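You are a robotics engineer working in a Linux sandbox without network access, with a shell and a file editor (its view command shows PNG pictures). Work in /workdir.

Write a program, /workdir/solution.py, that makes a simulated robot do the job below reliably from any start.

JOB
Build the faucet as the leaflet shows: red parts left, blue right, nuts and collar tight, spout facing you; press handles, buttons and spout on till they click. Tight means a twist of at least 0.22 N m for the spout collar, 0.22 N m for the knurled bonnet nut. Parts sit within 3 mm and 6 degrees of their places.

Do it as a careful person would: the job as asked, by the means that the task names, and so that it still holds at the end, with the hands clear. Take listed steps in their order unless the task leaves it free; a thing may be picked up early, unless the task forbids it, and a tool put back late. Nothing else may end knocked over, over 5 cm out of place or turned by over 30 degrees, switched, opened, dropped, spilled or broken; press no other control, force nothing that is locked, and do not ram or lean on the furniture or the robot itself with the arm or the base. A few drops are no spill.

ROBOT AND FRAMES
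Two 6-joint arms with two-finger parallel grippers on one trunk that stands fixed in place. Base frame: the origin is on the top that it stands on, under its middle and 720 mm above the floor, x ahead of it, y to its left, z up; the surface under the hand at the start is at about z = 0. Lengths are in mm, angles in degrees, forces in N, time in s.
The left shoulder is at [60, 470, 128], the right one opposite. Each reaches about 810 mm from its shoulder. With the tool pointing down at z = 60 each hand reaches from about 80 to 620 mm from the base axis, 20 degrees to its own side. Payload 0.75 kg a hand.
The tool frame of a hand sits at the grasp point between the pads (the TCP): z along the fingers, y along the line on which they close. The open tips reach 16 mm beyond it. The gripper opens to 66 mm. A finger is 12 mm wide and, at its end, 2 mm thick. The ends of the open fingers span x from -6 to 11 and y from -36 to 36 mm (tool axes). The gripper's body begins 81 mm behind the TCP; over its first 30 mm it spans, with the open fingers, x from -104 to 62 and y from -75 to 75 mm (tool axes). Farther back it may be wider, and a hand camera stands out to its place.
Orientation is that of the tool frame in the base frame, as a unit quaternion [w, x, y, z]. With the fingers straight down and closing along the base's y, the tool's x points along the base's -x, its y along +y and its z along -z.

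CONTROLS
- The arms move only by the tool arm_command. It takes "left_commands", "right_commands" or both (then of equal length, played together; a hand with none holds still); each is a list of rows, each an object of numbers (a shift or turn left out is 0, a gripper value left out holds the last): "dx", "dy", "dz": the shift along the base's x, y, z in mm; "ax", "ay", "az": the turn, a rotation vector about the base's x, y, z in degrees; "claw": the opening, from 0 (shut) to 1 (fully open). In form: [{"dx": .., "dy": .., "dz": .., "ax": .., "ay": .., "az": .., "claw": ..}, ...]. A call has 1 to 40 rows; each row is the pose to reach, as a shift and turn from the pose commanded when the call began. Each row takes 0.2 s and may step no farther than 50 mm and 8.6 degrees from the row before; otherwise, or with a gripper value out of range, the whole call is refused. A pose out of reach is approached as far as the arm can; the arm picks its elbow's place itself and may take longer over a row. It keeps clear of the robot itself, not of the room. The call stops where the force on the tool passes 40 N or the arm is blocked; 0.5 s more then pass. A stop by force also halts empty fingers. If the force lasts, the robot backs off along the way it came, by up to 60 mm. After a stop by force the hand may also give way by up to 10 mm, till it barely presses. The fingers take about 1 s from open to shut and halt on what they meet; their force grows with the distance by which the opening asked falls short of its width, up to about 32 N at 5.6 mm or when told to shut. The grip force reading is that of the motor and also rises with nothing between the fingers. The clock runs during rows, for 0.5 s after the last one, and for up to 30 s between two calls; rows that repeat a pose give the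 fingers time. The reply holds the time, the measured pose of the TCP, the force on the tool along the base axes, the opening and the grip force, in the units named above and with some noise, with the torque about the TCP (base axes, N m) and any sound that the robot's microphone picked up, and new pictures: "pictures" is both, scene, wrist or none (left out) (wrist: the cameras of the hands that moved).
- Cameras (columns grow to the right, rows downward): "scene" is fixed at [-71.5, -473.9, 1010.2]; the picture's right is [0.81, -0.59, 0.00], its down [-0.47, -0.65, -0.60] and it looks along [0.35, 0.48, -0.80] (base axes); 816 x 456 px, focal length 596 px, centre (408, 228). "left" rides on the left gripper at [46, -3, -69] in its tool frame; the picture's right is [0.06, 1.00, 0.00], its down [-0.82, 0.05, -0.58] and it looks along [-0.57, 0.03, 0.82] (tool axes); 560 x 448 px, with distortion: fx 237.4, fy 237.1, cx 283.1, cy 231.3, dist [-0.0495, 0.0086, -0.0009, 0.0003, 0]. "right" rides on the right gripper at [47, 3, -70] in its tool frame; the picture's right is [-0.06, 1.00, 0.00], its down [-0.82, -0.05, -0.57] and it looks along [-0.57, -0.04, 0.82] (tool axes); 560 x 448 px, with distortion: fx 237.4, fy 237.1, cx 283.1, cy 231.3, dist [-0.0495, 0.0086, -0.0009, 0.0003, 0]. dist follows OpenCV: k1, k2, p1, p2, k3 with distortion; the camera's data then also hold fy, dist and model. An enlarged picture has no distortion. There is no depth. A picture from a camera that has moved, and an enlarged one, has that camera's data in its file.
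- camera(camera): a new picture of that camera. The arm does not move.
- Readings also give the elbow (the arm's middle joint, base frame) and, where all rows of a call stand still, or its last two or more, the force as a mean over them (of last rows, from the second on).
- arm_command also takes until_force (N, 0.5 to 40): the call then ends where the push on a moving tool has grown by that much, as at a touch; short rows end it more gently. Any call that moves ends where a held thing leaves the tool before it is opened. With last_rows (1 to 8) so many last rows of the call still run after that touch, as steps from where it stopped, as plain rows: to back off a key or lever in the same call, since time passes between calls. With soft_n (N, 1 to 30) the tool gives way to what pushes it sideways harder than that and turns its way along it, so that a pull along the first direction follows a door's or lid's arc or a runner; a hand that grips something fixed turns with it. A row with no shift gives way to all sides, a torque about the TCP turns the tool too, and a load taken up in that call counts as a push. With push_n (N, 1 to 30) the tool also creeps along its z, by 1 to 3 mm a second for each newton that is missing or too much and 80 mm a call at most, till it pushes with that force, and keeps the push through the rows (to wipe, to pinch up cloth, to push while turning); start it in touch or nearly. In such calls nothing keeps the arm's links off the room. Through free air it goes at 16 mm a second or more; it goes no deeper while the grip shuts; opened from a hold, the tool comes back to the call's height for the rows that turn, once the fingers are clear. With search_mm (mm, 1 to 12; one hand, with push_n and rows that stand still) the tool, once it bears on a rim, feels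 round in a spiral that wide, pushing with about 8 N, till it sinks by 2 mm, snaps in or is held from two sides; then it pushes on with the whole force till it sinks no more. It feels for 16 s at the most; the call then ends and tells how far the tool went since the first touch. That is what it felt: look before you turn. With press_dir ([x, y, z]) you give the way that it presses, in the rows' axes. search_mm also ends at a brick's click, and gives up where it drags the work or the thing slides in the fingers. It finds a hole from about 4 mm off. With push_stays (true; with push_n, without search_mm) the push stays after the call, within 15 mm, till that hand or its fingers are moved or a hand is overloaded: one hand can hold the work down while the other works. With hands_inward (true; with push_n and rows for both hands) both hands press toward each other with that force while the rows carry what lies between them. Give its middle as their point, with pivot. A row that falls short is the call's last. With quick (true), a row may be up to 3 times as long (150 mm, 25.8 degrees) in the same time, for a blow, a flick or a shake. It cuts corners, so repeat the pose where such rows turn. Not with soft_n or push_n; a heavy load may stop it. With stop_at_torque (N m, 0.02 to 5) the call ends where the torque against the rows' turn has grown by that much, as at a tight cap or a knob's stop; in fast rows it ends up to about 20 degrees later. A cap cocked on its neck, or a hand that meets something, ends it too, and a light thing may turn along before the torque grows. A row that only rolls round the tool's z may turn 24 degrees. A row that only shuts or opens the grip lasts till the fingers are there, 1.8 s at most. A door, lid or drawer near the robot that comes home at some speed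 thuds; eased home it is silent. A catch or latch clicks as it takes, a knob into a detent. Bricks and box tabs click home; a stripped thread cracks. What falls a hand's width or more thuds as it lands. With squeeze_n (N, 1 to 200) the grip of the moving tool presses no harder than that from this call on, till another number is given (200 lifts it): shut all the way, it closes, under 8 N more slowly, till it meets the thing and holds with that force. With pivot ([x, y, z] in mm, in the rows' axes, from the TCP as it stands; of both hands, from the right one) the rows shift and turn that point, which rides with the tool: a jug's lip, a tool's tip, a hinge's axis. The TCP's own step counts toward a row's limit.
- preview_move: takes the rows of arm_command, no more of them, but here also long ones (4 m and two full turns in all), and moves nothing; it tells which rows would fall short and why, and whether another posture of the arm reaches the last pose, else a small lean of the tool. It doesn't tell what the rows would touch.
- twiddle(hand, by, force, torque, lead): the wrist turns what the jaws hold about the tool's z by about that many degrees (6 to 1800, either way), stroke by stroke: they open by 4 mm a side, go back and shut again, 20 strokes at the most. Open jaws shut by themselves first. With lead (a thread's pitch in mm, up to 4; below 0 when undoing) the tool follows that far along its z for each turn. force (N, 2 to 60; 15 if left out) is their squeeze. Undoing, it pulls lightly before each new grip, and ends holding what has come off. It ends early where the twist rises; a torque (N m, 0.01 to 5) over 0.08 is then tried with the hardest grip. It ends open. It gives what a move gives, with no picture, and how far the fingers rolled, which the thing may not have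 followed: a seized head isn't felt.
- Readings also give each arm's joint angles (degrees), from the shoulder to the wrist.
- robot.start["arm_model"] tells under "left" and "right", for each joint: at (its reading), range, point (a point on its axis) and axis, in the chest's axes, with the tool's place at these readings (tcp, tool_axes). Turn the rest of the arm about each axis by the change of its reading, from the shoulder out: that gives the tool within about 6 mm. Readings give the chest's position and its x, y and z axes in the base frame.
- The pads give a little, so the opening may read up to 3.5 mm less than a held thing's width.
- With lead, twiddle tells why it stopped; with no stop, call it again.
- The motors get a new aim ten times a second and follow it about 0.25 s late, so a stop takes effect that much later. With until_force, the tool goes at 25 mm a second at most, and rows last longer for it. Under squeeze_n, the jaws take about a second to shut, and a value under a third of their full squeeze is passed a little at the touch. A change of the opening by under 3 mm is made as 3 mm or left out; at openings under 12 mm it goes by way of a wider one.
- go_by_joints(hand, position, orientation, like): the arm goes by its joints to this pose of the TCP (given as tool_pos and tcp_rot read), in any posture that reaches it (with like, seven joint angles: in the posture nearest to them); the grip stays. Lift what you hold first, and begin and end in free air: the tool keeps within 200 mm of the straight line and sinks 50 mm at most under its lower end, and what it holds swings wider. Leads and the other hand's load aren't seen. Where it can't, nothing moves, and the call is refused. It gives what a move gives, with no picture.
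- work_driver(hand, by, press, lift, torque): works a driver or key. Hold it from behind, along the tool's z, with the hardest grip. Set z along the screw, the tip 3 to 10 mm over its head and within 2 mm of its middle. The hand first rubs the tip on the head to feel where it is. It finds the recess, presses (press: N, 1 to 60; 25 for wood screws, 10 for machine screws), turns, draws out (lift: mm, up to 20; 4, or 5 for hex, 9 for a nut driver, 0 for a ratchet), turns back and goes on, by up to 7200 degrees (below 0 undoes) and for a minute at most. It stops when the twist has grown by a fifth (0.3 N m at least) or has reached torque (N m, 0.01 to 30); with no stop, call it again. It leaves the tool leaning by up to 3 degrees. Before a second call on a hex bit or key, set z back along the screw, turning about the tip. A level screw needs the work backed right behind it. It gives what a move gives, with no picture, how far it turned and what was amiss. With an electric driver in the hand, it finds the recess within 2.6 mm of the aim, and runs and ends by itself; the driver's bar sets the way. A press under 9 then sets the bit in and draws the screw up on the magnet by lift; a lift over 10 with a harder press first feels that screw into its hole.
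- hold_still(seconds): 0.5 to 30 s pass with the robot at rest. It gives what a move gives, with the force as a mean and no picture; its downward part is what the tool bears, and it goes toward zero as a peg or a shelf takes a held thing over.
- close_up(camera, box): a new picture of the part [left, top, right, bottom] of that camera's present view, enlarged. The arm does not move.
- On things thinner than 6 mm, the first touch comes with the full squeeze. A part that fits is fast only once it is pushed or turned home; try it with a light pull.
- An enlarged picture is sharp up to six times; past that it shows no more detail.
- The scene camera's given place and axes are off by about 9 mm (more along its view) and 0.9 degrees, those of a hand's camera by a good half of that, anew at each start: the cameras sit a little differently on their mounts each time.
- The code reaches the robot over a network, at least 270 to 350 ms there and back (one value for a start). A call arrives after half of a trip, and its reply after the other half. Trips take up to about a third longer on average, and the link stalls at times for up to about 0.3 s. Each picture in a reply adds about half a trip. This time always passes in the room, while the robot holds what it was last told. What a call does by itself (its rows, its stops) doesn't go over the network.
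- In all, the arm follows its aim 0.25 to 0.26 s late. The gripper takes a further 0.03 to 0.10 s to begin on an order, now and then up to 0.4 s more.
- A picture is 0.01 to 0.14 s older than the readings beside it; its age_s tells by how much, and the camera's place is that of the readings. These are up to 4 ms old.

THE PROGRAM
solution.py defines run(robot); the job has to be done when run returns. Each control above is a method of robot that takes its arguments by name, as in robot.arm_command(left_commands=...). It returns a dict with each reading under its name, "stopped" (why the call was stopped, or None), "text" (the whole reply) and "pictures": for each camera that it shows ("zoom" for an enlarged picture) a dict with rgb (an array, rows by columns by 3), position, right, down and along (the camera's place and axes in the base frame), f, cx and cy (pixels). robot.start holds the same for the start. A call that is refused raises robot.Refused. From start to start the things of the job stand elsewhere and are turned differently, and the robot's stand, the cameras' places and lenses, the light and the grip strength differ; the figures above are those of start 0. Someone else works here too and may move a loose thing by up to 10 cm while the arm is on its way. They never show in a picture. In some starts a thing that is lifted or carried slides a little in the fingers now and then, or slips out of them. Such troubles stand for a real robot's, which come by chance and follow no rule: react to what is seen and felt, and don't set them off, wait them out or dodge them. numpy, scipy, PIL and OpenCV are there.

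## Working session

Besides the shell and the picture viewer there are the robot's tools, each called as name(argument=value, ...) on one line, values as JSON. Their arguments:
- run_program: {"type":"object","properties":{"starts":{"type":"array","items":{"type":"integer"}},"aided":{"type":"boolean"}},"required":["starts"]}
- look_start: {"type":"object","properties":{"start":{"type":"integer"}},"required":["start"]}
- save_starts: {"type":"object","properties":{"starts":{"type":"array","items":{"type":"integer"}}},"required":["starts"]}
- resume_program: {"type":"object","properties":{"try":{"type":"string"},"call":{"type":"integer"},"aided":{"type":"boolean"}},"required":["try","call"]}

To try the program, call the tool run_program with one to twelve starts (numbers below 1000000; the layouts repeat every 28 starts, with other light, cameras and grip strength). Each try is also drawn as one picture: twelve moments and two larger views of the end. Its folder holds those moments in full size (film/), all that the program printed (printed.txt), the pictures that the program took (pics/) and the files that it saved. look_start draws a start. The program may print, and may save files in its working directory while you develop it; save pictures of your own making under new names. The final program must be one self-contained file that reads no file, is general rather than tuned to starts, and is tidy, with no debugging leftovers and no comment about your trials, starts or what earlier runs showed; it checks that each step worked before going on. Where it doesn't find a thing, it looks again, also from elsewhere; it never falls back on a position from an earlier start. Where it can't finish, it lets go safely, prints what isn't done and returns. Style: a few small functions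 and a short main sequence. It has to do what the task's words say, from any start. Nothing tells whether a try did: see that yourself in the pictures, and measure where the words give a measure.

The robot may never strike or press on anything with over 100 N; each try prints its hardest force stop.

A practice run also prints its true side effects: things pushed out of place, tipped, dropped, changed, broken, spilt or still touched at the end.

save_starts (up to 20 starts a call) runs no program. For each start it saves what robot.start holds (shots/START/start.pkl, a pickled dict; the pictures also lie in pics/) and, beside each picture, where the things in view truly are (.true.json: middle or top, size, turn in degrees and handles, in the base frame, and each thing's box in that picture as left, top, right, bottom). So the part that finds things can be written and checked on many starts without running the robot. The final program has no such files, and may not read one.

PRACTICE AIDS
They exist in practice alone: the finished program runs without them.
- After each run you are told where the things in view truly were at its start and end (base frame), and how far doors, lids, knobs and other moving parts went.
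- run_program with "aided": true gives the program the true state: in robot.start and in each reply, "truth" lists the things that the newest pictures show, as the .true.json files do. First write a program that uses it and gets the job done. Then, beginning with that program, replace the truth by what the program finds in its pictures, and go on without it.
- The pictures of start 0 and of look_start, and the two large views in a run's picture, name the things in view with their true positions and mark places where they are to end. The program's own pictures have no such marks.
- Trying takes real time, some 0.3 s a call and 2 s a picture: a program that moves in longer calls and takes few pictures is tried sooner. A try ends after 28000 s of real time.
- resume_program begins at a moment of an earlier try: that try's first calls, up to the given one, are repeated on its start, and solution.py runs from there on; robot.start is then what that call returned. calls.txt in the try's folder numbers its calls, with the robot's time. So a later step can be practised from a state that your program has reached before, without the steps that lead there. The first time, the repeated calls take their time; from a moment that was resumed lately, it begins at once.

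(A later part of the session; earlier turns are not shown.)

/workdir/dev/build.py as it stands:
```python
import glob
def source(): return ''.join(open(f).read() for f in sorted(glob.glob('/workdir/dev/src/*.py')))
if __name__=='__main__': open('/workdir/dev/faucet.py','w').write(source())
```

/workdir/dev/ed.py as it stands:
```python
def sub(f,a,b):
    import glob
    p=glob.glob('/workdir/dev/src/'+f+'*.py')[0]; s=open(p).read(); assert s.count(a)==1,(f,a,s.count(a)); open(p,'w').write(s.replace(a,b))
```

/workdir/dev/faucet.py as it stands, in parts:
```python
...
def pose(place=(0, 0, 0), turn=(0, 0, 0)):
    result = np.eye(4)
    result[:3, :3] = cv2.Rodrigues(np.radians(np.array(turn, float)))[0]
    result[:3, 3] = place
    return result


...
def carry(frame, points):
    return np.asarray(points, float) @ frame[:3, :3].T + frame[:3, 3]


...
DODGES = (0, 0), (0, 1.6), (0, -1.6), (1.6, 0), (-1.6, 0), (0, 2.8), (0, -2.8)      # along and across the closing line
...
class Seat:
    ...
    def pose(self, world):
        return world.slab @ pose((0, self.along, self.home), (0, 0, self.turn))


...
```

```bash
cd /workdir; sed -n 1000,1400p dev/faucet.py
```

```text
        score = sum(np.roll(band, cell, (0, 1)) for cell in cells)
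        row, column = np.unravel_index(score.argmax(), score.shape)
        finds.append((score.max(), pose((x[row], y[column], 0)) @ frame))
    return max(finds, key=lambda find: find[0])[1]


def free_width(world, view):
    """How far to the right the table is seen to go on."""
    y = np.arange(world.wall, -1100, -10)
    pixels = view.project(grid(range(150, 700, 10), y, [0])).reshape(-1, len(y), 2)
    seen = sample(view.free, pixels)
    wood = seen * sample(1 - colours(view)['grey'].astype(np.uint8), pixels)
    return y[max(np.argmin(np.r_[wood.sum(0) > np.maximum(0.6 * seen.sum(0), 12), False]) - 1, 0)]


def in_sight(eye, view):
    """Which places on the table a camera with the picture frame of a view would show well from a pose."""
    local = carry(inv(eye), PLACES)
    pixels = local[:, :2] / np.maximum(local[:, 2:], 3) * view.focus + view.centre
    roomy = cv2.erode(view.free, np.ones((41, 41)), borderValue=0)
    return (sample(roomy, pixels[None])[0] > 0) & (norm(local, axis=1) < 1.45 * eye[2, 3])


def patches(mask, frame):
    """The pixels of each patch in a mask, and whether it lies wholly within a frame."""
    count, labels = cv2.connectedComponents(cv2.dilate(mask.astype(np.uint8), np.ones((5, 5))))
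    inner = cv2.erode(frame.astype(np.uint8), np.ones((7, 7)), borderValue=0) > 0
    pieces = sorted((mask & (labels == label) for label in range(1, count)), key=np.sum, reverse=True)
    return [(np.argwhere(piece)[:, ::-1], inner[piece].all()) for piece in pieces if piece.sum() > 15]


def grounded(world, eye, kind, frame):
    """A pose moved along the line of sight to where the thing would rest on something."""
    tops = [thing.cloud() for thing in world.things if thing.kind in (PLATE, BLOCK)]
    tops = np.vstack(tops + [carry(world.slab, box((-60, -170, -1), (60, 170, 0)))])
    foot = np.r_[kind.middle(frame)[:2], carry(frame, kind.cloud)[:, 2].min()]
    options = foot + np.outer(np.arange(64) - foot[2], foot - eye) / (foot - eye)[2]
    gaps = [place[2] - tops[norm(tops[:, :2] - place[:2], axis=1) < 5.7, 2].max(initial=0) for place in options]
    return pose(options[np.argmin(8 * np.abs(gaps) + abs(options[:, 2] - foot[2]))] - foot) @ frame


def guesses(view, kind, pixels):
    """Upright poses of a thing that would suit a patch of pixels."""
    centre, sides, angle = cv2.minAreaRect(view.cast(pixels, kind.mark)[:, :2].astype(np.float32))
    length, width = np.ptp(kind.cloud[:, :2], axis=0)
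    if length < 100:
        return [pose((*centre, 0))] if 0.5 * length < max(sides) < length + 30 and min(sides) > 0.3 * width else []
    return [pose((*centre, 0), (0, 0, angle + 90 * quarter)) @ pose((end * (length - sides[quarter % 2]) / 2, 0, 0))
            for quarter in range(4) for end in (1, -1)
            if 90 < sides[quarter % 2] < length + 50 and -12 < sides[1 - quarter % 2] - width < 40]


def toppled(view, kind, upright):
    """The other poses in which a thing would show at the same place in a view."""
    pixel = view.project(carry(upright, [(0, 0, kind.mark)]))
    for lean in kind.rests[1:]:
        for bearing in range(0, 360, 60 if lean < 180 else 360):
            frame = kind.resting(upright[:3, 3], bearing, lean)
            mark = carry(frame, (0, 0, min(kind.mark + 6, kind.height / 2)))
            yield pose(view.cast(pixel, mark[2])[0] - mark) @ frame


def identify(view, tries, doubt):
    """The thing that suits a view best, or None. Some kinds are tried at given poses. If the share of their
    edges that is seen leaves doubt, they are tried toppled there too, and at last leaning."""
    fits = [(kind, fit_resting(view, kind, guess, 7, 3)) for kind, guess in tries]
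    if max(fit.share for _, fit in fits) < doubt:
        fits += [(kind, fit_resting(view, kind, frame, 7, 3)) for kind, guess in tries for frame in toppled(view, kind, guess)]
    if max(fit.share for _, fit in fits) < min(doubt, 0.45):
        fits += [(kind, fit_thing(view, kind, fit.pose, (4, 4, 4, 16, 16, 16), pose((0, 0, kind.height / 2))))
                 for kind, fit in sorted(fits, key=lambda find: -find[1].score)[:10] if kind.waists]
    finds = []
    for kind, fit in fits:
        trust = np.interp(fit.share, (0.6, 0.68), (0.82, 1.3)) if tilt(fit.pose) > 6 else 1
        if fit.share * trust > (0.43 if kind is BLOCK else 0.36):
            finds.append((fit.score * trust, Thing(kind, fit.pose, fit.share * (1 if trust == 1 else 0.8))))
    return max(finds, key=lambda find: find[0], default=(0, None))[1]


def scan(world, arm, wanted):
    """Adds the things in a new picture to the world, and returns the places that need no other look."""
    view = arm.view(arm.picture())
    world.wall = free_width(world, view)
    table, done = table_pixels(view, *world.bounds()), in_sight(view.eye, view)
    for colour, mask in colours(view).items():
        flat, slab = ((PLATE, BLOCK), TRIMMINGS) if colour in ('red', 'blue') else ((), SLAB_CLOUD)
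        hidden = view.shadow(world.fixtures(slab) + [thing.cloud() for thing in world.things if thing.kind not in flat])
        for pixels, whole in patches(mask & table & ~hidden, table):
            tries = [(kind, guess) for kind in dict.fromkeys(KIT) if kind.colour == colour
                     for guess in guesses(view, kind, pixels)]
            doubtful = [thing.kind for thing in world.things if thing.share < 0.55 and not thing.fitted and thing.kind.grip]
            if any(kind in world.missing(wanted) + doubtful for kind, _ in tries):
                cloud = np.vstack([carry(guess, kind.cloud) for kind, guess in tries])
                found = (whole or colour == BLOCK.colour) and identify(arm.zoom(cloud), tries, 0.47)
                if found:
                    found.pose = grounded(world, view.eye[:3, 3], found.kind, found.pose)
                    world.add(found)
                else:
                    done &= cKDTree(view.cast(pixels, 15)).query(PLACES)[0] > 50
    if SPOUT in world.missing(wanted):
        guess = spot_spout(view)
        fit = fit_resting(arm.zoom(carry(guess, SPOUT.cloud), 25), SPOUT, guess, 12)
        if fit.share > 0.4:
            world.add(Thing(SPOUT, fit.pose))
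    return done & (sample(hidden.astype(np.uint8), view.project(PLACES)[None])[0] == 0)


def lookouts(world):
    """Poses of either hand high over the table, each with the places that it would show."""
    found = []
    for arm in world.arms:
        view = arm.view(arm.link.robot.start['pictures'][arm.side])
        for bearing, reach, lean, roll in grid(range(-120, 121, 20), (180, 280, 380, 460), (-20, 0, 20), range(-140, 141, 70)):
            tool = pose(arm.shoulder * (1, 1, 0), (0, 0, bearing)) @ pose((reach, 0, 290), (0, lean, 0)) @ DOWN @ about('z', roll)
            if arm.reaches(tool) and arm.sign * tool[1, 3] > -80:
                found.append((arm, tool, in_sight(tool @ arm.mount(), view)))
    return found


def search(world, wanted, near=None, looks=16):
    """Looks over the table till nothing wanted is missing, always from where most new places are seen."""
    world.ceiling = 0
    options, interest = lookouts(world), 1.0 * (world.obstacles().query(PLACES)[0] > 15)
    if near is not None:
        interest *= 0.03 + np.exp(-(norm(PLACES[:, :2] - near[:2, 3], axis=1) / 130) ** 2)
    for _ in range(looks):
        if not world.missing(wanted):
            break
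        world.ceiling = 235 if BLOCK in world.missing() else 110
        obstacles, hands = world.obstacles(), {arm: arm.tool() for arm in world.arms}
        options.sort(key=lambda option: interest @ (option[2] & (np.clip(PLACES[:, 1], *world.bounds()) == PLACES[:, 1]))
                     / (3 + norm(difference(option[1], hands[option[0]]) / (400, 400, 400, 150, 150, 150))))
        while clearance(obstacles, options[-1][0].body(options[-1][1], FULL_OPENING)) < 30:
            options.pop()
        arm, tool, expected = options.pop()
        travel(world, arm, tool, FULL_OPENING)
        interest = interest * np.where(scan(world, arm, wanted), 0.02, np.where(expected, 0.4, 1))
    world.ceiling = 0


def survey(world):
    """Calibrates the arms from high up and finds the tall things, then does so from near by and finds all."""
    world.ceiling = 268
    for looks in (HIGH_LOOKS, LOW_LOOKS):
        for arm in world.arms[::-1]:
            study_slab(world, arm, looks)
        fits = []
        for arm, joints, picture in world.pictures:
            view = arm.view(picture, joints=joints)
            world.wall = free_width(world, view)
            fits.append(locate(view, leaflet_edges, pose((490, world.slab[1, 3], 0)), (35, 50, 0, 0, 0, 3)))
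        world.things = [Thing(LEAFLET, max(fits, key=lambda fit: fit.count).pose)]
        search(world, [BLOCK], world.slab @ pose((0, -280, 0)))
        if world.missing([BLOCK]):
            raise Trouble('the block with the spout was not found')
    search(world, KIT)


# ---------------------------------------------------------------- planning grips

LIFT = 28       # how high a load is over a place when it moves sideways
RASH = 70       # the cost from which a move would hit something


@dataclass(eq=False)
class Grip:
    """The poses of tool and pads in a thing's frame, and how far the hand backs off to be clear of the thing."""
    tool: np.ndarray
    pads: np.ndarray
    depth: float
    width: float
    opening: float
    cost: float


@dataclass
class Move:
    cost: float
    arm: Arm = None
    grip: Grip = None
    source: np.ndarray = None
    goal: np.ndarray = None


def backed(tool, distance):
    return tool @ pose((0, 0, -distance))


def grip_on(kind, spin, lean, height, width, aside=0, spare=25, cost=0, shift=None):
    """A grip at a height on a thing. The shift leads from the middle of the contact to the TCP."""
    pads = pose((0, aside, height), (0, 0, spin))
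    tool = pads @ about('y', lean) @ DOWN @ pose(shift or (-kind.offset, 0, -8))
    depth = 45 if kind is SPOUT and lean else max(kind.height - height, 0) + 12
    return Grip(tool, pads, depth, width, min(width + spare, FULL_OPENING), cost)


def spout_grips(upright):
    """Grips from the side on the spout's riser that keep the hand off its bend."""
    bend, spins = cKDTree(SPOUT.cloud), range(60, 301, 15)
    for lean, spin, along, narrow in (grid((-30, -40, -52, -64), spins, [0], [0]) if upright else
                                      grid((-40, -52, -64, -78, -90, -110, 80, 90, 110), spins, (0, -22, 16), (0, 1))):
        cost = (lean / 20) ** 2 if upright else abs(along + 4) / 2.5 + 3 * narrow
        grip = grip_on(SPOUT, spin, lean, 112 + along, SPOUT.grip[1], 0, 25 - 12 * narrow, cost)
        finger = FINGER + (0, 21, 0)
        if all(clearance(bend, carry(backed(grip.tool, back), np.vstack([finger, finger * (1, -1, 1), HAND]))) > 9
               for back in (0, 20, 45)):
            yield grip


@functools.cache
def grips(kind, upright=True):
    """The ways to hold a thing, the best first. The plate can also be taken by the web beside its middle hole."""
    if kind.waists and not upright:
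        found = [grip_on(kind, kind.roll, sign * lean, height, width, 0, 25 - 12 * narrow,
                         min(abs(lean - 90), 180 - lean) / 15 + 2 * rank + 3 * narrow, (-4, 0, -13))
                 for rank, (height, width, leans) in enumerate(kind.waists)
                 for sign, lean, narrow in grid((1, -1), leans, (0, 1))]
    else:
        leans = [0] if kind is SPOUT else (0, 12, -12, 24, -24, 34, -34)
        found = [grip_on(kind, spin, lean, *kind.grip, 0, 25 - 12 * narrow, abs(lean / 6) ** 1.5 + 4 * narrow)
                 for spin, lean, narrow in grid(kind.spins, leans, (0, 1) if kind.waists else [0])]
    if kind is SPOUT:
        found += spout_grips(upright)
    if kind is PLATE:
        found += [grip_on(kind, spin, lean, 11, 11.7, aside, 16, 3 - lean / 4)
                  for spin, lean, aside in grid((0, 180), (0, -12), (21.5, -21.5))]
    return sorted(found, key=lambda grip: grip.cost)


def awkwardness(arm, obstacles, tool, opening):
    """A cost for a pose of the hand. It is high near obstacles, near the arm's own foot, which the robot gives a
    wide berth, near poses already tried for this step, and with the wrist twisted."""
    points, joints = arm.body(tool, opening), arm.joints_for(tool)
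    gaps = np.minimum(obstacles.query(points, distance_upper_bound=45)[0], points[:, 2] + 6)
    gaps[2 * len(FINGER):] -= 9
    berth = norm(points - np.r_[arm.shoulder[:2], 20], axis=1).min()
    return ((3 * np.exp(-gaps / 2) + 0.01 * np.exp(-gaps / 12)).sum() + np.exp((128 - berth) / 5)
            + sum(cost for other, cost in arm.tried if norm(difference(tool, other)) < 20)
            + abs(joints[3]) / 100 + (joints[5] / 200) ** 2)


class Site:
    """A place where a thing is taken up or put down, with the height that it needs over that."""

    def __init__(self, obstacles, kind, frame, lift):
        self.obstacles, self.kind, self.frame, self.lift = obstacles, kind, frame, lift

    @functools.cache
    def handiest(self, arm, grip):
        """The least cost of a grip among the turns that the thing allows, and its frame turned so."""
        best, turns = (np.inf, self.frame), [self.frame @ about('z', angle) for angle in range(0, 360, self.kind.period)]
        for turned in sorted(turns, key=lambda turned: abs(turned[2] @ grip.tool[:, 1])):
            tool = turned @ grip.tool
            tools, slant = (tool, backed(tool, grip.depth + 25), raised(tool, self.lift)), (7 * tool[2, 1]) ** 2
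            if slant < min(best[0], 19) and tool[2, 2] < -0.3 and all(map(arm.reaches, tools)):
                stretch = (55 / min(arm.joints_for(tool)[2] for tool in tools)) ** 6
                cost = slant + stretch + sum(awkwardness(arm, self.obstacles, tool, grip.opening) for tool in tools[:2])
                best = min(best, (cost + self.hidden(arm, tools[1]), turned), key=lambda option: option[0])
        return best

    def hidden(self, arm, tool):
        """A cost for whatever lies between the camera and a toppled thing."""
        if not self.kind.rest(self.frame):
            return 0
        sight = np.linspace(self.kind.middle(self.frame), (tool @ arm.mount())[:3, 3], 40)[4:]
        return 20 * np.exp(-clearance(self.obstacles, sight) / 5)


def best_move(world, source, goals, most=RASH):
    """The cheapest move from a site to any of some others. One on the spot must not wind the wrist past its end."""
    best = Move(most)
    for grip, arm, goal in itertools.product(grips(source.kind, not source.kind.rest(source.frame)), world.arms, goals):
        if grip.cost < best.cost and grip.cost + source.handiest(arm, grip)[0] < best.cost:
            (first, start), (second, end) = source.handiest(arm, grip), goal.handiest(arm, grip)
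            wound = abs(arm.joints_for(end @ grip.tool) - arm.joints_for(start @ grip.tool)).max()
            if wound < 170 or norm(end[:3, 3] - start[:3, 3]) > 1:
                best = min(best, Move(grip.cost + first + second, arm, grip, start, end), key=lambda move: move.cost)
    return best


def free_spots(obstacles, thing, lean):
    """Roomy sites on the table between the arms and near a thing. In its hole it can only be turned."""
    kind, spots, chosen = thing.kind, [], []
    if thing.in_hole():
        return [Site(obstacles, kind, swivelled(thing.pose, angle), 0) for angle in (60, -60, 90, -90, 120, -120)]
    bearings = range(0, 360, 45) if 0 < lean < 180 else range(0, kind.period, 15)
    for x, y, bearing in grid(range(120, 480, 20), range(-500, 501, 20), bearings):
        frame = kind.resting((x, y, 0), bearing, np.copysign(lean, thing.pose[2, 1]))
        room = clearance(obstacles, carry(frame, kind.cloud[::4]), 110 if kind.rest(thing.pose) else 45)
        if room > 12:
            spots.append((frame, room - np.hypot(x - 60, 470 + abs(y)) / 5, room - norm(frame[:3, 3] - thing.pose[:3, 3]) / 5))
    for merit, count in ((1, 5), (2, 7)) if not kind.rest(thing.pose) else ((1, 10), (2, 24)):
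        for frame, *_ in sorted(spots, key=lambda spot: -spot[merit]):
            if len(chosen) < count and all(norm(difference(frame, other)) > 50 for other in chosen):
                chosen.append(frame)
    return [Site(obstacles, kind, frame, LIFT) for frame in chosen]


def plan(world, thing, place, lift):
    """The next move of a thing, and whether that is to its place. Else it goes to a spot where it can be gripped
    better, or where it is set down a quarter turn nearer to upright. A lying spout may go on facing any way."""
    obstacles, kind = world.obstacles([thing]), thing.kind
    source, lean = Site(obstacles, kind, thing.pose, LIFT + kind.sunk), kind.rest(thing.pose)
    final, swivels = kind is SPOUT or not lean, range(0, 360, 30) if lean else [0]
    goals = [Site(obstacles, kind, swivelled(place, angle), lift) for angle in swivels] if final \
        else free_spots(obstacles, thing, max(lean - 90, 0))
    best = direct = best_move(world, source, goals)
    detour = 1 if thing.in_hole() else 6
    for spot in free_spots(obstacles, thing, lean) if direct.cost > detour + 3 else ():
        later = detour + best_move(world, spot, goals, best.cost).cost
        move = best_move(world, source, [spot], best.cost - later)
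        if move.arm:
            best, move.cost = move, move.cost + later
    if best.arm is None:
        raise Lost(thing, 'cannot be gripped where it seems to be')
    return best, best is direct and final


# ---------------------------------------------------------------- picking and placing

HEAVY = 4.2     # N as read, which is more than the spout weighs
DODGES = (0, 0), (0, 1.6), (0, -1.6), (1.6, 0), (-1.6, 0), (0, 2.8), (0, -2.8)      # along and across the closing line


def look_at(arm, thing):
    return arm.zoom(thing.cloud(), 22)


def recognise(world, arm, thing):
    """Makes sure from near by that a small part is what it seemed from afar, and rests as it seemed to."""
    kind, view = thing.kind, look_at(arm, thing)
    foot = np.r_[kind.middle(thing.pose)[:2], thing.cloud()[:, 2].min()]
    tries = [(other, thing.pose if other is kind else pose(foot)) for other in dict.fromkeys(KIT)
             if other.colour == kind.colour and other.waists]
    found = identify(view, tries, 1)
    if not found:
        raise Lost(thing, 'is not where it was seen')
    if found.kind is not kind or abs(found.pose[:3, 2] - thing.pose[:3, 2]).max() > 0.3:
        world.forget(thing)
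        world.add(found)
        raise Trouble(f'the {kind.name} is not what it seemed')


def approach(arm, thing, grip):
    """Brings the open fingers round a thing from just above it, looking at it on the way."""
    for shift in (6, 2, 2, 2):
        fit = fit_resting(look_at(arm, thing), thing.kind, thing.pose, shift)
        if fit.share < 0.24:
            raise Lost(thing, 'is not where it was seen')
        thing.pose = fit.pose
        if shift < 6 and norm((inv(thing.pose @ grip.tool) @ arm.tool())[:2, 3]) < 2:
            break
        arm.settle(*(backed(thing.pose @ grip.tool, grip.depth + more) for more in (24, 0)))
    arm.grip = grip
    if not arm.slide(backed(thing.pose @ grip.tool, 5), 6)['stopped']:
        arm.slide(thing.pose @ grip.tool, 2)
    if norm(difference(arm.tool(), thing.pose @ grip.tool)[:3]) > 6:
        raise Trouble(f'the hand does not get to the {thing.kind.name}')


def feel_load(arm):
    arm.load.pose = arm.load_pose()
    if not arm.feels(arm.grip):
        raise Lost(arm.load, 'is not between the fingers')


def check_load(arm):
    """Makes sure that the load is still between the fingers, and measures how it has slid or swung there."""
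    feel_load(arm)
    kind, view, pads = arm.load.kind, look_at(arm, arm.load), arm.grip.pads
    spread = 1.5, 0.7, 2, 0.2, 2, {15: 0, 90: 1.5, 360: 0.1}[kind.period]
    best = fit_thing(view, kind, arm.load_pose(), spread, pads)
    if best.share < 0.55:
        slides = (-5, -10) + (5, 10, 15, 20, 25) * (kind is SPOUT)
        slips = [pose((0, 0, slide)) for slide in slides] + [about('y', swing) for swing in (6, -6, 12, -12)]
        frames = [arm.tool() @ inv(arm.grip.tool)] + [arm.load_pose() @ pads @ slip @ inv(pads) for slip in slips]
        other = best_fit(fit_thing(view, kind, frame, spread, pads) for frame in frames)
        best = other if other.score > 1.2 * best.score else best
    if best.share > 0.35:
        arm.hold = inv(arm.tool()) @ best.pose


def take(world, thing, move):
    """Grips a thing. Should the step be repeated, this grip costs more, and much more if the hand never got there."""
    arm, grip, thing.pose = move.arm, move.grip, move.source
    arm.tried.append((move.source @ grip.tool, 12))
    travel(world, arm, backed(thing.pose @ grip.tool, grip.depth + 25), grip.opening)
    if thing.kind.waists:
        recognise(world, arm, thing)
    approach(arm, thing, grip)
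    arm.tried[-1:] = [(frame @ grip.tool, 3) for frame in (move.source, move.goal)]
    arm.set_opening(0, squeeze_n=HARDEST)
    arm.load, arm.hold, arm.origin = thing, inv(arm.tool()) @ thing.pose, thing.pose
    arm.free_level = thing.pose[2, 3] + thing.kind.sunk + LIFT
    feel_load(arm)


def draw_out(arm):
    """Draws the spout out of its hole. It has to be upright for that, or it binds and takes the block along, which
    shows in its weight. The joints' friction cancels between a move up and one down."""
    upright, forces = pose(carry(arm.origin, (0, 0, 15)) - (0, 0, 15), (0, 0, heading(arm.origin[:, 0]))), []
```

```bash
cd /workdir; sed -n 1400,1790p dev/faucet.py
```

```text
    upright, forces = pose(carry(arm.origin, (0, 0, 15)) - (0, 0, 15), (0, 0, heading(arm.origin[:, 0]))), []
    for height in (0, 22, 11):
        arm.slide(raised(upright, height) @ inv(arm.hold), 2)
        forces.append(arm.reading('force')[2])
    if np.mean(forces[1:]) < -HEAVY:
        arm.slide(upright @ inv(arm.hold), 2)
        arm.load.pose = arm.origin
        let_go(arm)
        raise Trouble('the spout binds in its hole')
    arm.slide(raised(upright, SPOUT.sunk + 5) @ inv(arm.hold), 2)


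def lift(arm):
    """Raises the load till it is seen to be free of what it stood on or in."""
    for _ in range(3):
        arm.slide(raised(arm.tool(), max(arm.free_level - arm.load_pose()[2, 3], 0)), 6)
        check_load(arm)
        if arm.load_pose()[2, 3] > arm.free_level - 14:
            break


def hover(world, arm, place):
    """Lifts the load and brings it to just over a place."""
    lift(arm)
    travel(world, arm, raised(place, LIFT) @ inv(arm.hold))
    arm.free_level = place[2, 3] + LIFT
    check_load(arm)
    arm.settle(*(raised(place, height) @ inv(arm.hold) for height in (25, 4)))
    feel_load(arm)


def press(arm, force, rows=3, **options):
    return arm.send([np.zeros(6)] * rows, push_n=force, press_dir=[0, 0, -1], **options)


def lower(arm, place, short):
    """Lets the load down to a place, or a little short of it, feeling for the way in wherever it meets something.
    The spout would slide in the fingers by that, so it is only tried straight."""
    def height():
        return arm.load_pose()[2, 3] - place[2, 3]

    searches = 0
    for _ in range(25):
        start = height()
        if start < 1 or arm.load.clicked or not arm.feels(arm.grip):
            return
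        aim = max(start - 6, -1)
        arm.slide(raised(place, aim) @ inv(arm.hold), 2.5)
        if height() > max((start + aim) / 2, 1):
            start = height()
            press(arm, 5, 5)
            if height() > start - 1.5 and arm.feels(arm.grip):
                if searches:
                    check_load(arm)
                if height() < short:
                    return
                searches += 1
                if searches > 3 or tilt(arm.load_pose()) > 9 or arm.load.kind is SPOUT:
                    break
                if press(arm, 8, search_mm=3 + searches)['stopped']:
                    place = pose(difference(arm.load_pose(), place)[:3] * (1, 1, 0)) @ place
    raise Trouble(f'the {arm.load.kind.name} does not go on')


def put_on(world, arm, entry, place, short):
    """Lets the load down from where it meets the work to its place. If it catches, it is brought on a little aside."""
    jaws = about('z', heading((place @ inv(arm.hold))[:, 1]))
    for dodge in DODGES:
        shift = pose(carry(jaws, (*dodge, 0)))
        try:
            hover(world, arm, shift @ entry)
            lower(arm, shift @ place, short)
            if arm.load.kind is SPOUT and arm.feels(arm.grip):
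                check_load(arm)
                if arm.load_pose()[2, 3] > place[2, 3] + short + 2:
                    raise Trouble('the spout slides in the fingers')
            return
        except Trouble:
            if dodge is DODGES[-1] or not arm.feels(arm.grip):
                raise


def let_go(arm):
    """Eases off, opens the fingers and draws them back."""
    if arm.load and arm.feels(arm.grip):
        press(arm, 1)
    arm.set_opening(arm.grip.opening)
    start, depth, arm.load = arm.tool(), arm.grip.depth, None
    for distance in (8, depth + 5, depth + 25):
        arm.slide(backed(start, distance), 6)
    arm.grip = None


def swivel(arm, turn):
    """Turns the held spout where it stands."""
    angles = np.linspace(0, turn, int(abs(turn) / 10) + 2)[1:]
    arm.follow([arm.joints_for(swivelled(arm.origin, angle) @ inv(arm.hold)) for angle in angles], 5)
    arm.load.pose = swivelled(arm.origin, turn)


def put_aside(world, arm, spot):
    """Sets the load down on the table, or turns the spout to a spot's heading."""
    thing, kind = arm.load, arm.load.kind
    if thing.in_hole():
        swivel(arm, wrap(heading(spot[:, 0]) - heading(thing.pose[:, 0])))
    else:
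        hover(world, arm, spot)
        press(arm, 2, 6)
        thing.pose = moved(spot, difference(arm.load_pose(), spot) * (1, 1, 0, 0, 0, 1))
        if kind is HANDLE and kind.leans(spot):
            thing.pose = kind.resting(kind.middle(thing.pose) * (1, 1, 0), heading(spot[:, 2]), kind.rest(spot))
    let_go(arm)


def put_back(world, arm):
    """Returns the load to where it was taken. Failing that, it is lowered till it rests on something."""
    try:
        put_on(world, arm, raised(arm.origin, arm.load.kind.sunk), arm.origin, 8)
        arm.load.pose = arm.origin
    except Trouble:
        for _ in range(4):
            feel_load(arm)
            press(arm, 2, 25)
    let_go(arm)


def sight_spout(world, spout):
    """Finds which way the upright spout points, from in front of it or else from one side."""
    arm = world.arms[int(spout.pose[1, 3] < 0)]
    for leans in (25, 0), (10, -30 * arm.sign):
        travel(world, arm, viewpoint(world, arm, carry(spout.pose, (30, 0, 150)), 240, *leans), FULL_OPENING)
        for angles in [0], range(0, 360, 20):
            frames = [swivelled(spout.pose, angle) for angle in angles]
            view = arm.zoom(np.vstack([carry(frame, SPOUT.cloud) for frame in frames]))
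            fit = best_fit(fit_thing(view, SPOUT, frame, (4, 4, 1.5, 0.7, 0.7, 7)) for frame in frames)
            if fit.share > 0.45:
                spout.pose = fit.pose
                return
    raise Lost(spout, 'is not where it was seen')


def fetch(world, thing, place, lift):
    """Gets a thing into a hand that can put it at a place, by way of other spots if need be."""
    for _ in range(7):
        if thing.in_hole():
            sight_spout(world, thing)
        move, direct = plan(world, thing, place, lift)
        take(world, thing, move)
        if direct and thing.in_hole():
            draw_out(move.arm)
        if direct:
            return move
        put_aside(world, move.arm, move.goal)
    raise Trouble(f'the {thing.kind.name} could not be brought within reach')


# ---------------------------------------------------------------- fitting the parts

TIGHT = 0.4                         # N m as read, which includes the wrist's friction
RUN_DOWN, RUN_TURN = 5.5, 1100      # how far a ring sinks along its thread, and turns for that
STROKE = 130                        # of the wrist, to either side
# How far over home a part comes to rest by its joint, and how much higher it may stick.
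SHORT = {'loose': (0, 8), 'thread': (RUN_DOWN, 3), 'snap': (3, 3), 'lock': (3, 12)}


@dataclass
class Seat:
    """Where a part goes. Heights are those of its foot over the slab."""
    kind: Kind
    along: float
    home: float
    entry: float            # where it first meets the work
    joint: str = 'loose'
    turn: float = 0

    def pose(self, world):
        return world.slab @ pose((0, self.along, self.home), (0, 0, self.turn))


SEATS = [Seat(PLATE, 0, 0, 40, turn=90), Seat(COLLAR, 0, 12, 40, 'thread'),
         Seat(RED_CARTRIDGE, SIDE, 2, 27), Seat(BLUE_CARTRIDGE, -SIDE, 2, 27),
         *(Seat(NUT, along, 12.5, 68, 'thread') for along in (SIDE, -SIDE)),
         *(Seat(DOME, along, 12, 68) for along in (SIDE, -SIDE)),
         *(Seat(HANDLE, along, 46, 68, 'snap') for along in (SIDE, -SIDE)),
         Seat(RED_BUTTON, SIDE, 73, 80, 'snap'), Seat(BLUE_BUTTON, -SIDE, 73, 80, 'snap'),
         Seat(SPOUT, 0, 11, 40, 'lock', 180)]


def sight_on_seat(arm, kind, place, rise):
    """Fits a part to a new picture of its place. It may have caught on the way there, by up to a rise."""
    view, spin = arm.zoom(carry(place, kind.cloud), 22 + rise / 2), {15: 0, 90: 25, 360: 4}[kind.period]
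    fits = [fit_thing(view, kind, place, (2, 2, 3, 3, 3, spin))]
    for height in np.arange(4, rise + 4, 8) if fits[0].share < 0.42 else ():
        fits.append(fit_thing(view, kind, raised(place, height), (2, 2, 3, 8, 8, spin)))
    return best_fit(fits)


def confirm_spout(world):
    """Forgets the spout unless it is seen to stand where it is supposed to."""
    for spout in [thing for thing in world.things if thing.kind is SPOUT]:
        try:
            sight_spout(world, spout)
        except Lost:
            world.things.remove(spout)


def look_on_seat(world, seat):
    """Looks whether a part that was lost over its seat has stayed on it."""
    place = seat.pose(world)
    if seat.kind is SPOUT:
        world.add(Thing(SPOUT, pose(place[:3, 3] + 3 * UP, heading(world.lost_at[:, 0]) * UP)))
        return confirm_spout(world)
    arm = world.arms[int(place[1, 3] < 0)]
    travel(world, arm, viewpoint(world, arm, place[:3, 3], 200, 10), FULL_OPENING)
    fit = sight_on_seat(arm, seat.kind, place, seat.entry - seat.home)
    if fit.share > 0.45:
        world.add(Thing(seat.kind, fit.pose))


def look_in_block(world):
    """Finds the block anew, and the spout if that still stands in it."""
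    world.things = [thing for thing in world.things if thing.kind is not BLOCK]
    search(world, [BLOCK], world.lost_at)
    confirm_spout(world)


def choose(world, seat):
    """The loose part for a seat; of a pair, one that is on it already, or else the one on that side."""
    wanted, place = [seat.kind], seat.pose(world)
    if world.missing(wanted) and world.lost_at is not None and norm(difference(world.lost_at, place)[:2]) < 60:
        look_on_seat(world, seat)
    if SPOUT in world.missing(wanted):
        look_in_block(world)
    if world.missing(wanted):
        search(world, wanted, world.lost_at)
    loose = [thing for thing in world.things if thing.kind is seat.kind and not thing.fitted]
    if not loose:
        raise Trouble(f'the {seat.kind.name} was not found')
    return max(loose, key=lambda thing: (norm(difference(thing.pose, place)[:2]) < 25, thing.pose[1, 3] * seat.along))


def press_home(arm):
    """Presses the load down, harder and harder, till it clicks."""
    for force in (12, 20, 28):
        if not arm.load.clicked and arm.feels(arm.grip):
            press(arm, force, 8)


def inspect(arm, thing, place, rise):
    """Looks whether a part sits at a place."""
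    fit = sight_on_seat(arm, thing.kind, place, rise)
    if fit.share < 0.3:
        raise Lost(thing, 'is not on its seat')
    off = difference(fit.pose, place)
    if norm(off[:2]) > 4 or off[2] > 5 or norm(off[3:5]) > 6:
        thing.pose = fit.pose
        raise Trouble(f'the {thing.kind.name} does not sit right')


def lock_spout(world, spout):
    """Swivels the spout on its shank till it faces the robot, and only then presses it home, since that locks it."""
    for _ in range(5):
        if spout.clicked:
            break
        sight_spout(world, spout)
        turn = np.clip(wrap(heading(-world.slab[:, 0]) - heading(spout.pose[:, 0])), -90, 90)
        source, goal = (Site(world.obstacles([spout]), SPOUT, swivelled(spout.pose, angle), 0) for angle in (0, turn))
        move = best_move(world, source, [goal])
        if move.arm is None:
            raise Trouble('the spout cannot be gripped on its shank')
        take(world, spout, move)
        swivel(move.arm, turn)
        if abs(turn) < 4:
            press_home(move.arm)
        let_go(move.arm)


def fit_part(world, seat):
    """Puts a part on its seat, and returns it."""
    thing, rise = choose(world, seat), seat.entry - seat.home
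    if not thing.clicked:
        move = fetch(world, thing, seat.pose(world), rise + LIFT)
        arm, place = move.arm, raised(move.goal, SHORT[seat.joint][0])
        put_on(world, arm, raised(move.goal, rise), place, SHORT[seat.joint][1])
        if seat.joint == 'snap':
            press_home(arm)
        thing.pose = move.goal if thing.clicked else place
        let_go(arm)
        if seat.joint == 'lock':
            lock_spout(world, thing)
        elif not thing.clicked:
            inspect(arm, thing, place, rise)
    if seat.joint in ('snap', 'lock') and not thing.clicked:
        raise Trouble(f'the {thing.kind.name} did not click')
    thing.fitted = True
    return thing


def nip(arm):
    """Turns a snug ring on in small steps with the hardest grip; true once the twist is high enough."""
    arm.set_opening(0, squeeze_n=HARDEST)
    for _ in range(14):
        arm.roll(5, rest=3)
        if arm.reading('moment')[2] > TIGHT:
            return True
        if arm.joints()[5] > HIGHEST[5] - 5:
            break
    return False


def tighten(world, thing):
    """Runs a ring down its thread, stroke by stroke, till it is tight."""
    grip, site = grips(thing.kind)[0], Site(world.obstacles([thing]), thing.kind, thing.pose, 0)
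    arm = min(world.arms, key=lambda arm: site.handiest(arm, grip)[0])
    thing.pose = site.handiest(arm, grip)[1]
    travel(world, arm, backed(thing.pose @ grip.tool, grip.depth + 25), grip.opening)
    approach(arm, thing, grip)
    for _ in range(12):
        start = arm.tool(np.r_[arm.joints_for(thing.pose @ grip.tool)[:5], -STROKE])
        arm.slide(backed(arm.tool(), 24))
        arm.settle(backed(start, 24), start, 2)
        arm.set_opening(0, squeeze_n=15)
        if not arm.feels(grip):
            raise Trouble(f'the {thing.kind.name} is not on its thread')
        snug = arm.roll(2 * STROKE, stop_at_torque=0.15)['stopped']
        before, thing.turned = thing.turned, thing.turned + arm.joints()[5] + STROKE
        thing.pose = raised(thing.pose, np.ptp(np.minimum([before, thing.turned], RUN_TURN)) * -RUN_DOWN / RUN_TURN)
        if snug and thing.turned < 0.7 * RUN_TURN:
            arm.roll(-35)
        elif snug and nip(arm):
            return let_go(arm)
        arm.set_opening(grip.opening)
    raise Trouble(f'the {thing.kind.name} does not get tight')


# ---------------------------------------------------------------- the job

def free_hands(world):
    """Puts back a loose part that a hand still holds, opens the fingers and draws them clear."""
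    for arm in world.arms:
        if arm.load and not arm.feels(arm.grip):
            arm.load.pose = arm.load_pose()
            world.forget(arm.load)
        elif arm.load and not arm.load.clicked:
            put_back(world, arm)
        if arm.grip:
            let_go(arm)


def persist(world, step, *arguments):
    """Does a step. After a mishap it frees the hands and does the step again."""
    for arm in world.arms:
        arm.tried = []
    for attempts_left in range(11, -1, -1):
        try:
            free_hands(world)
            return step(world, *arguments)
        except MISHAPS as trouble:
            if isinstance(trouble, Lost):
                world.forget(trouble.thing)
            if not attempts_left:
                raise
            print(f'Trying again: {trouble}.')


def finish(world):
    for arm in world.arms:
        park(world, arm)


def build(world, seat):
    thing = persist(world, fit_part, seat)
    if seat.joint == 'thread':
        persist(world, tighten, thing)


def run(robot):
    world, to_do = World(robot), list(SEATS)
    try:
        persist(world, survey)
        while to_do:
            build(world, to_do[0])
            to_do.pop(0)
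    except MISHAPS as trouble:
        print(f'Giving up: {trouble}. Not done: {", ".join(seat.kind.name for seat in to_do)}.')
    with contextlib.suppress(*MISHAPS):
        persist(world, finish)
```

```bash
cd /workdir; cp -r dev/src dev/src_v12; python3 - <<'E'
import sys
sys.path.insert(0,'dev')
from ed import sub
sub('i', "DODGES = (0, 0), (0, 1.6), (0, -1.6), (1.6, 0), (-1.6, 0), (0, 2.8), (0, -2.8)      # along and across the closing line", "OFFSETS = (0, 0), (0, 1.6), (0, -1.6), (1.6, 0), (-1.6, 0), (0, 2.8), (0, -2.8)     # along and across the closing line")
sub('i', "for dodge in DODGES:\n        shift = pose(carry(jaws, (*dodge, 0)))", "for offset in OFFSETS:\n        shift = pose(carry(jaws, (*offset, 0)))")
sub('i', "if dodge is DODGES[-1]", "if offset is OFFSETS[-1]")
E
python3 dev/build.py; cp dev/faucet.py solution.py; grep -n -i "dodge" solution.py; python3 -c "import ast;ast.parse(open('solution.py').read())"; awk 'length>125' solution.py | wc -l; grep -n "open(\|pickle\|truth" solution.py; md5sum solution.py
```

```text
8
e25f4b17126d13550391fe8cb24487a9  solution.py
```

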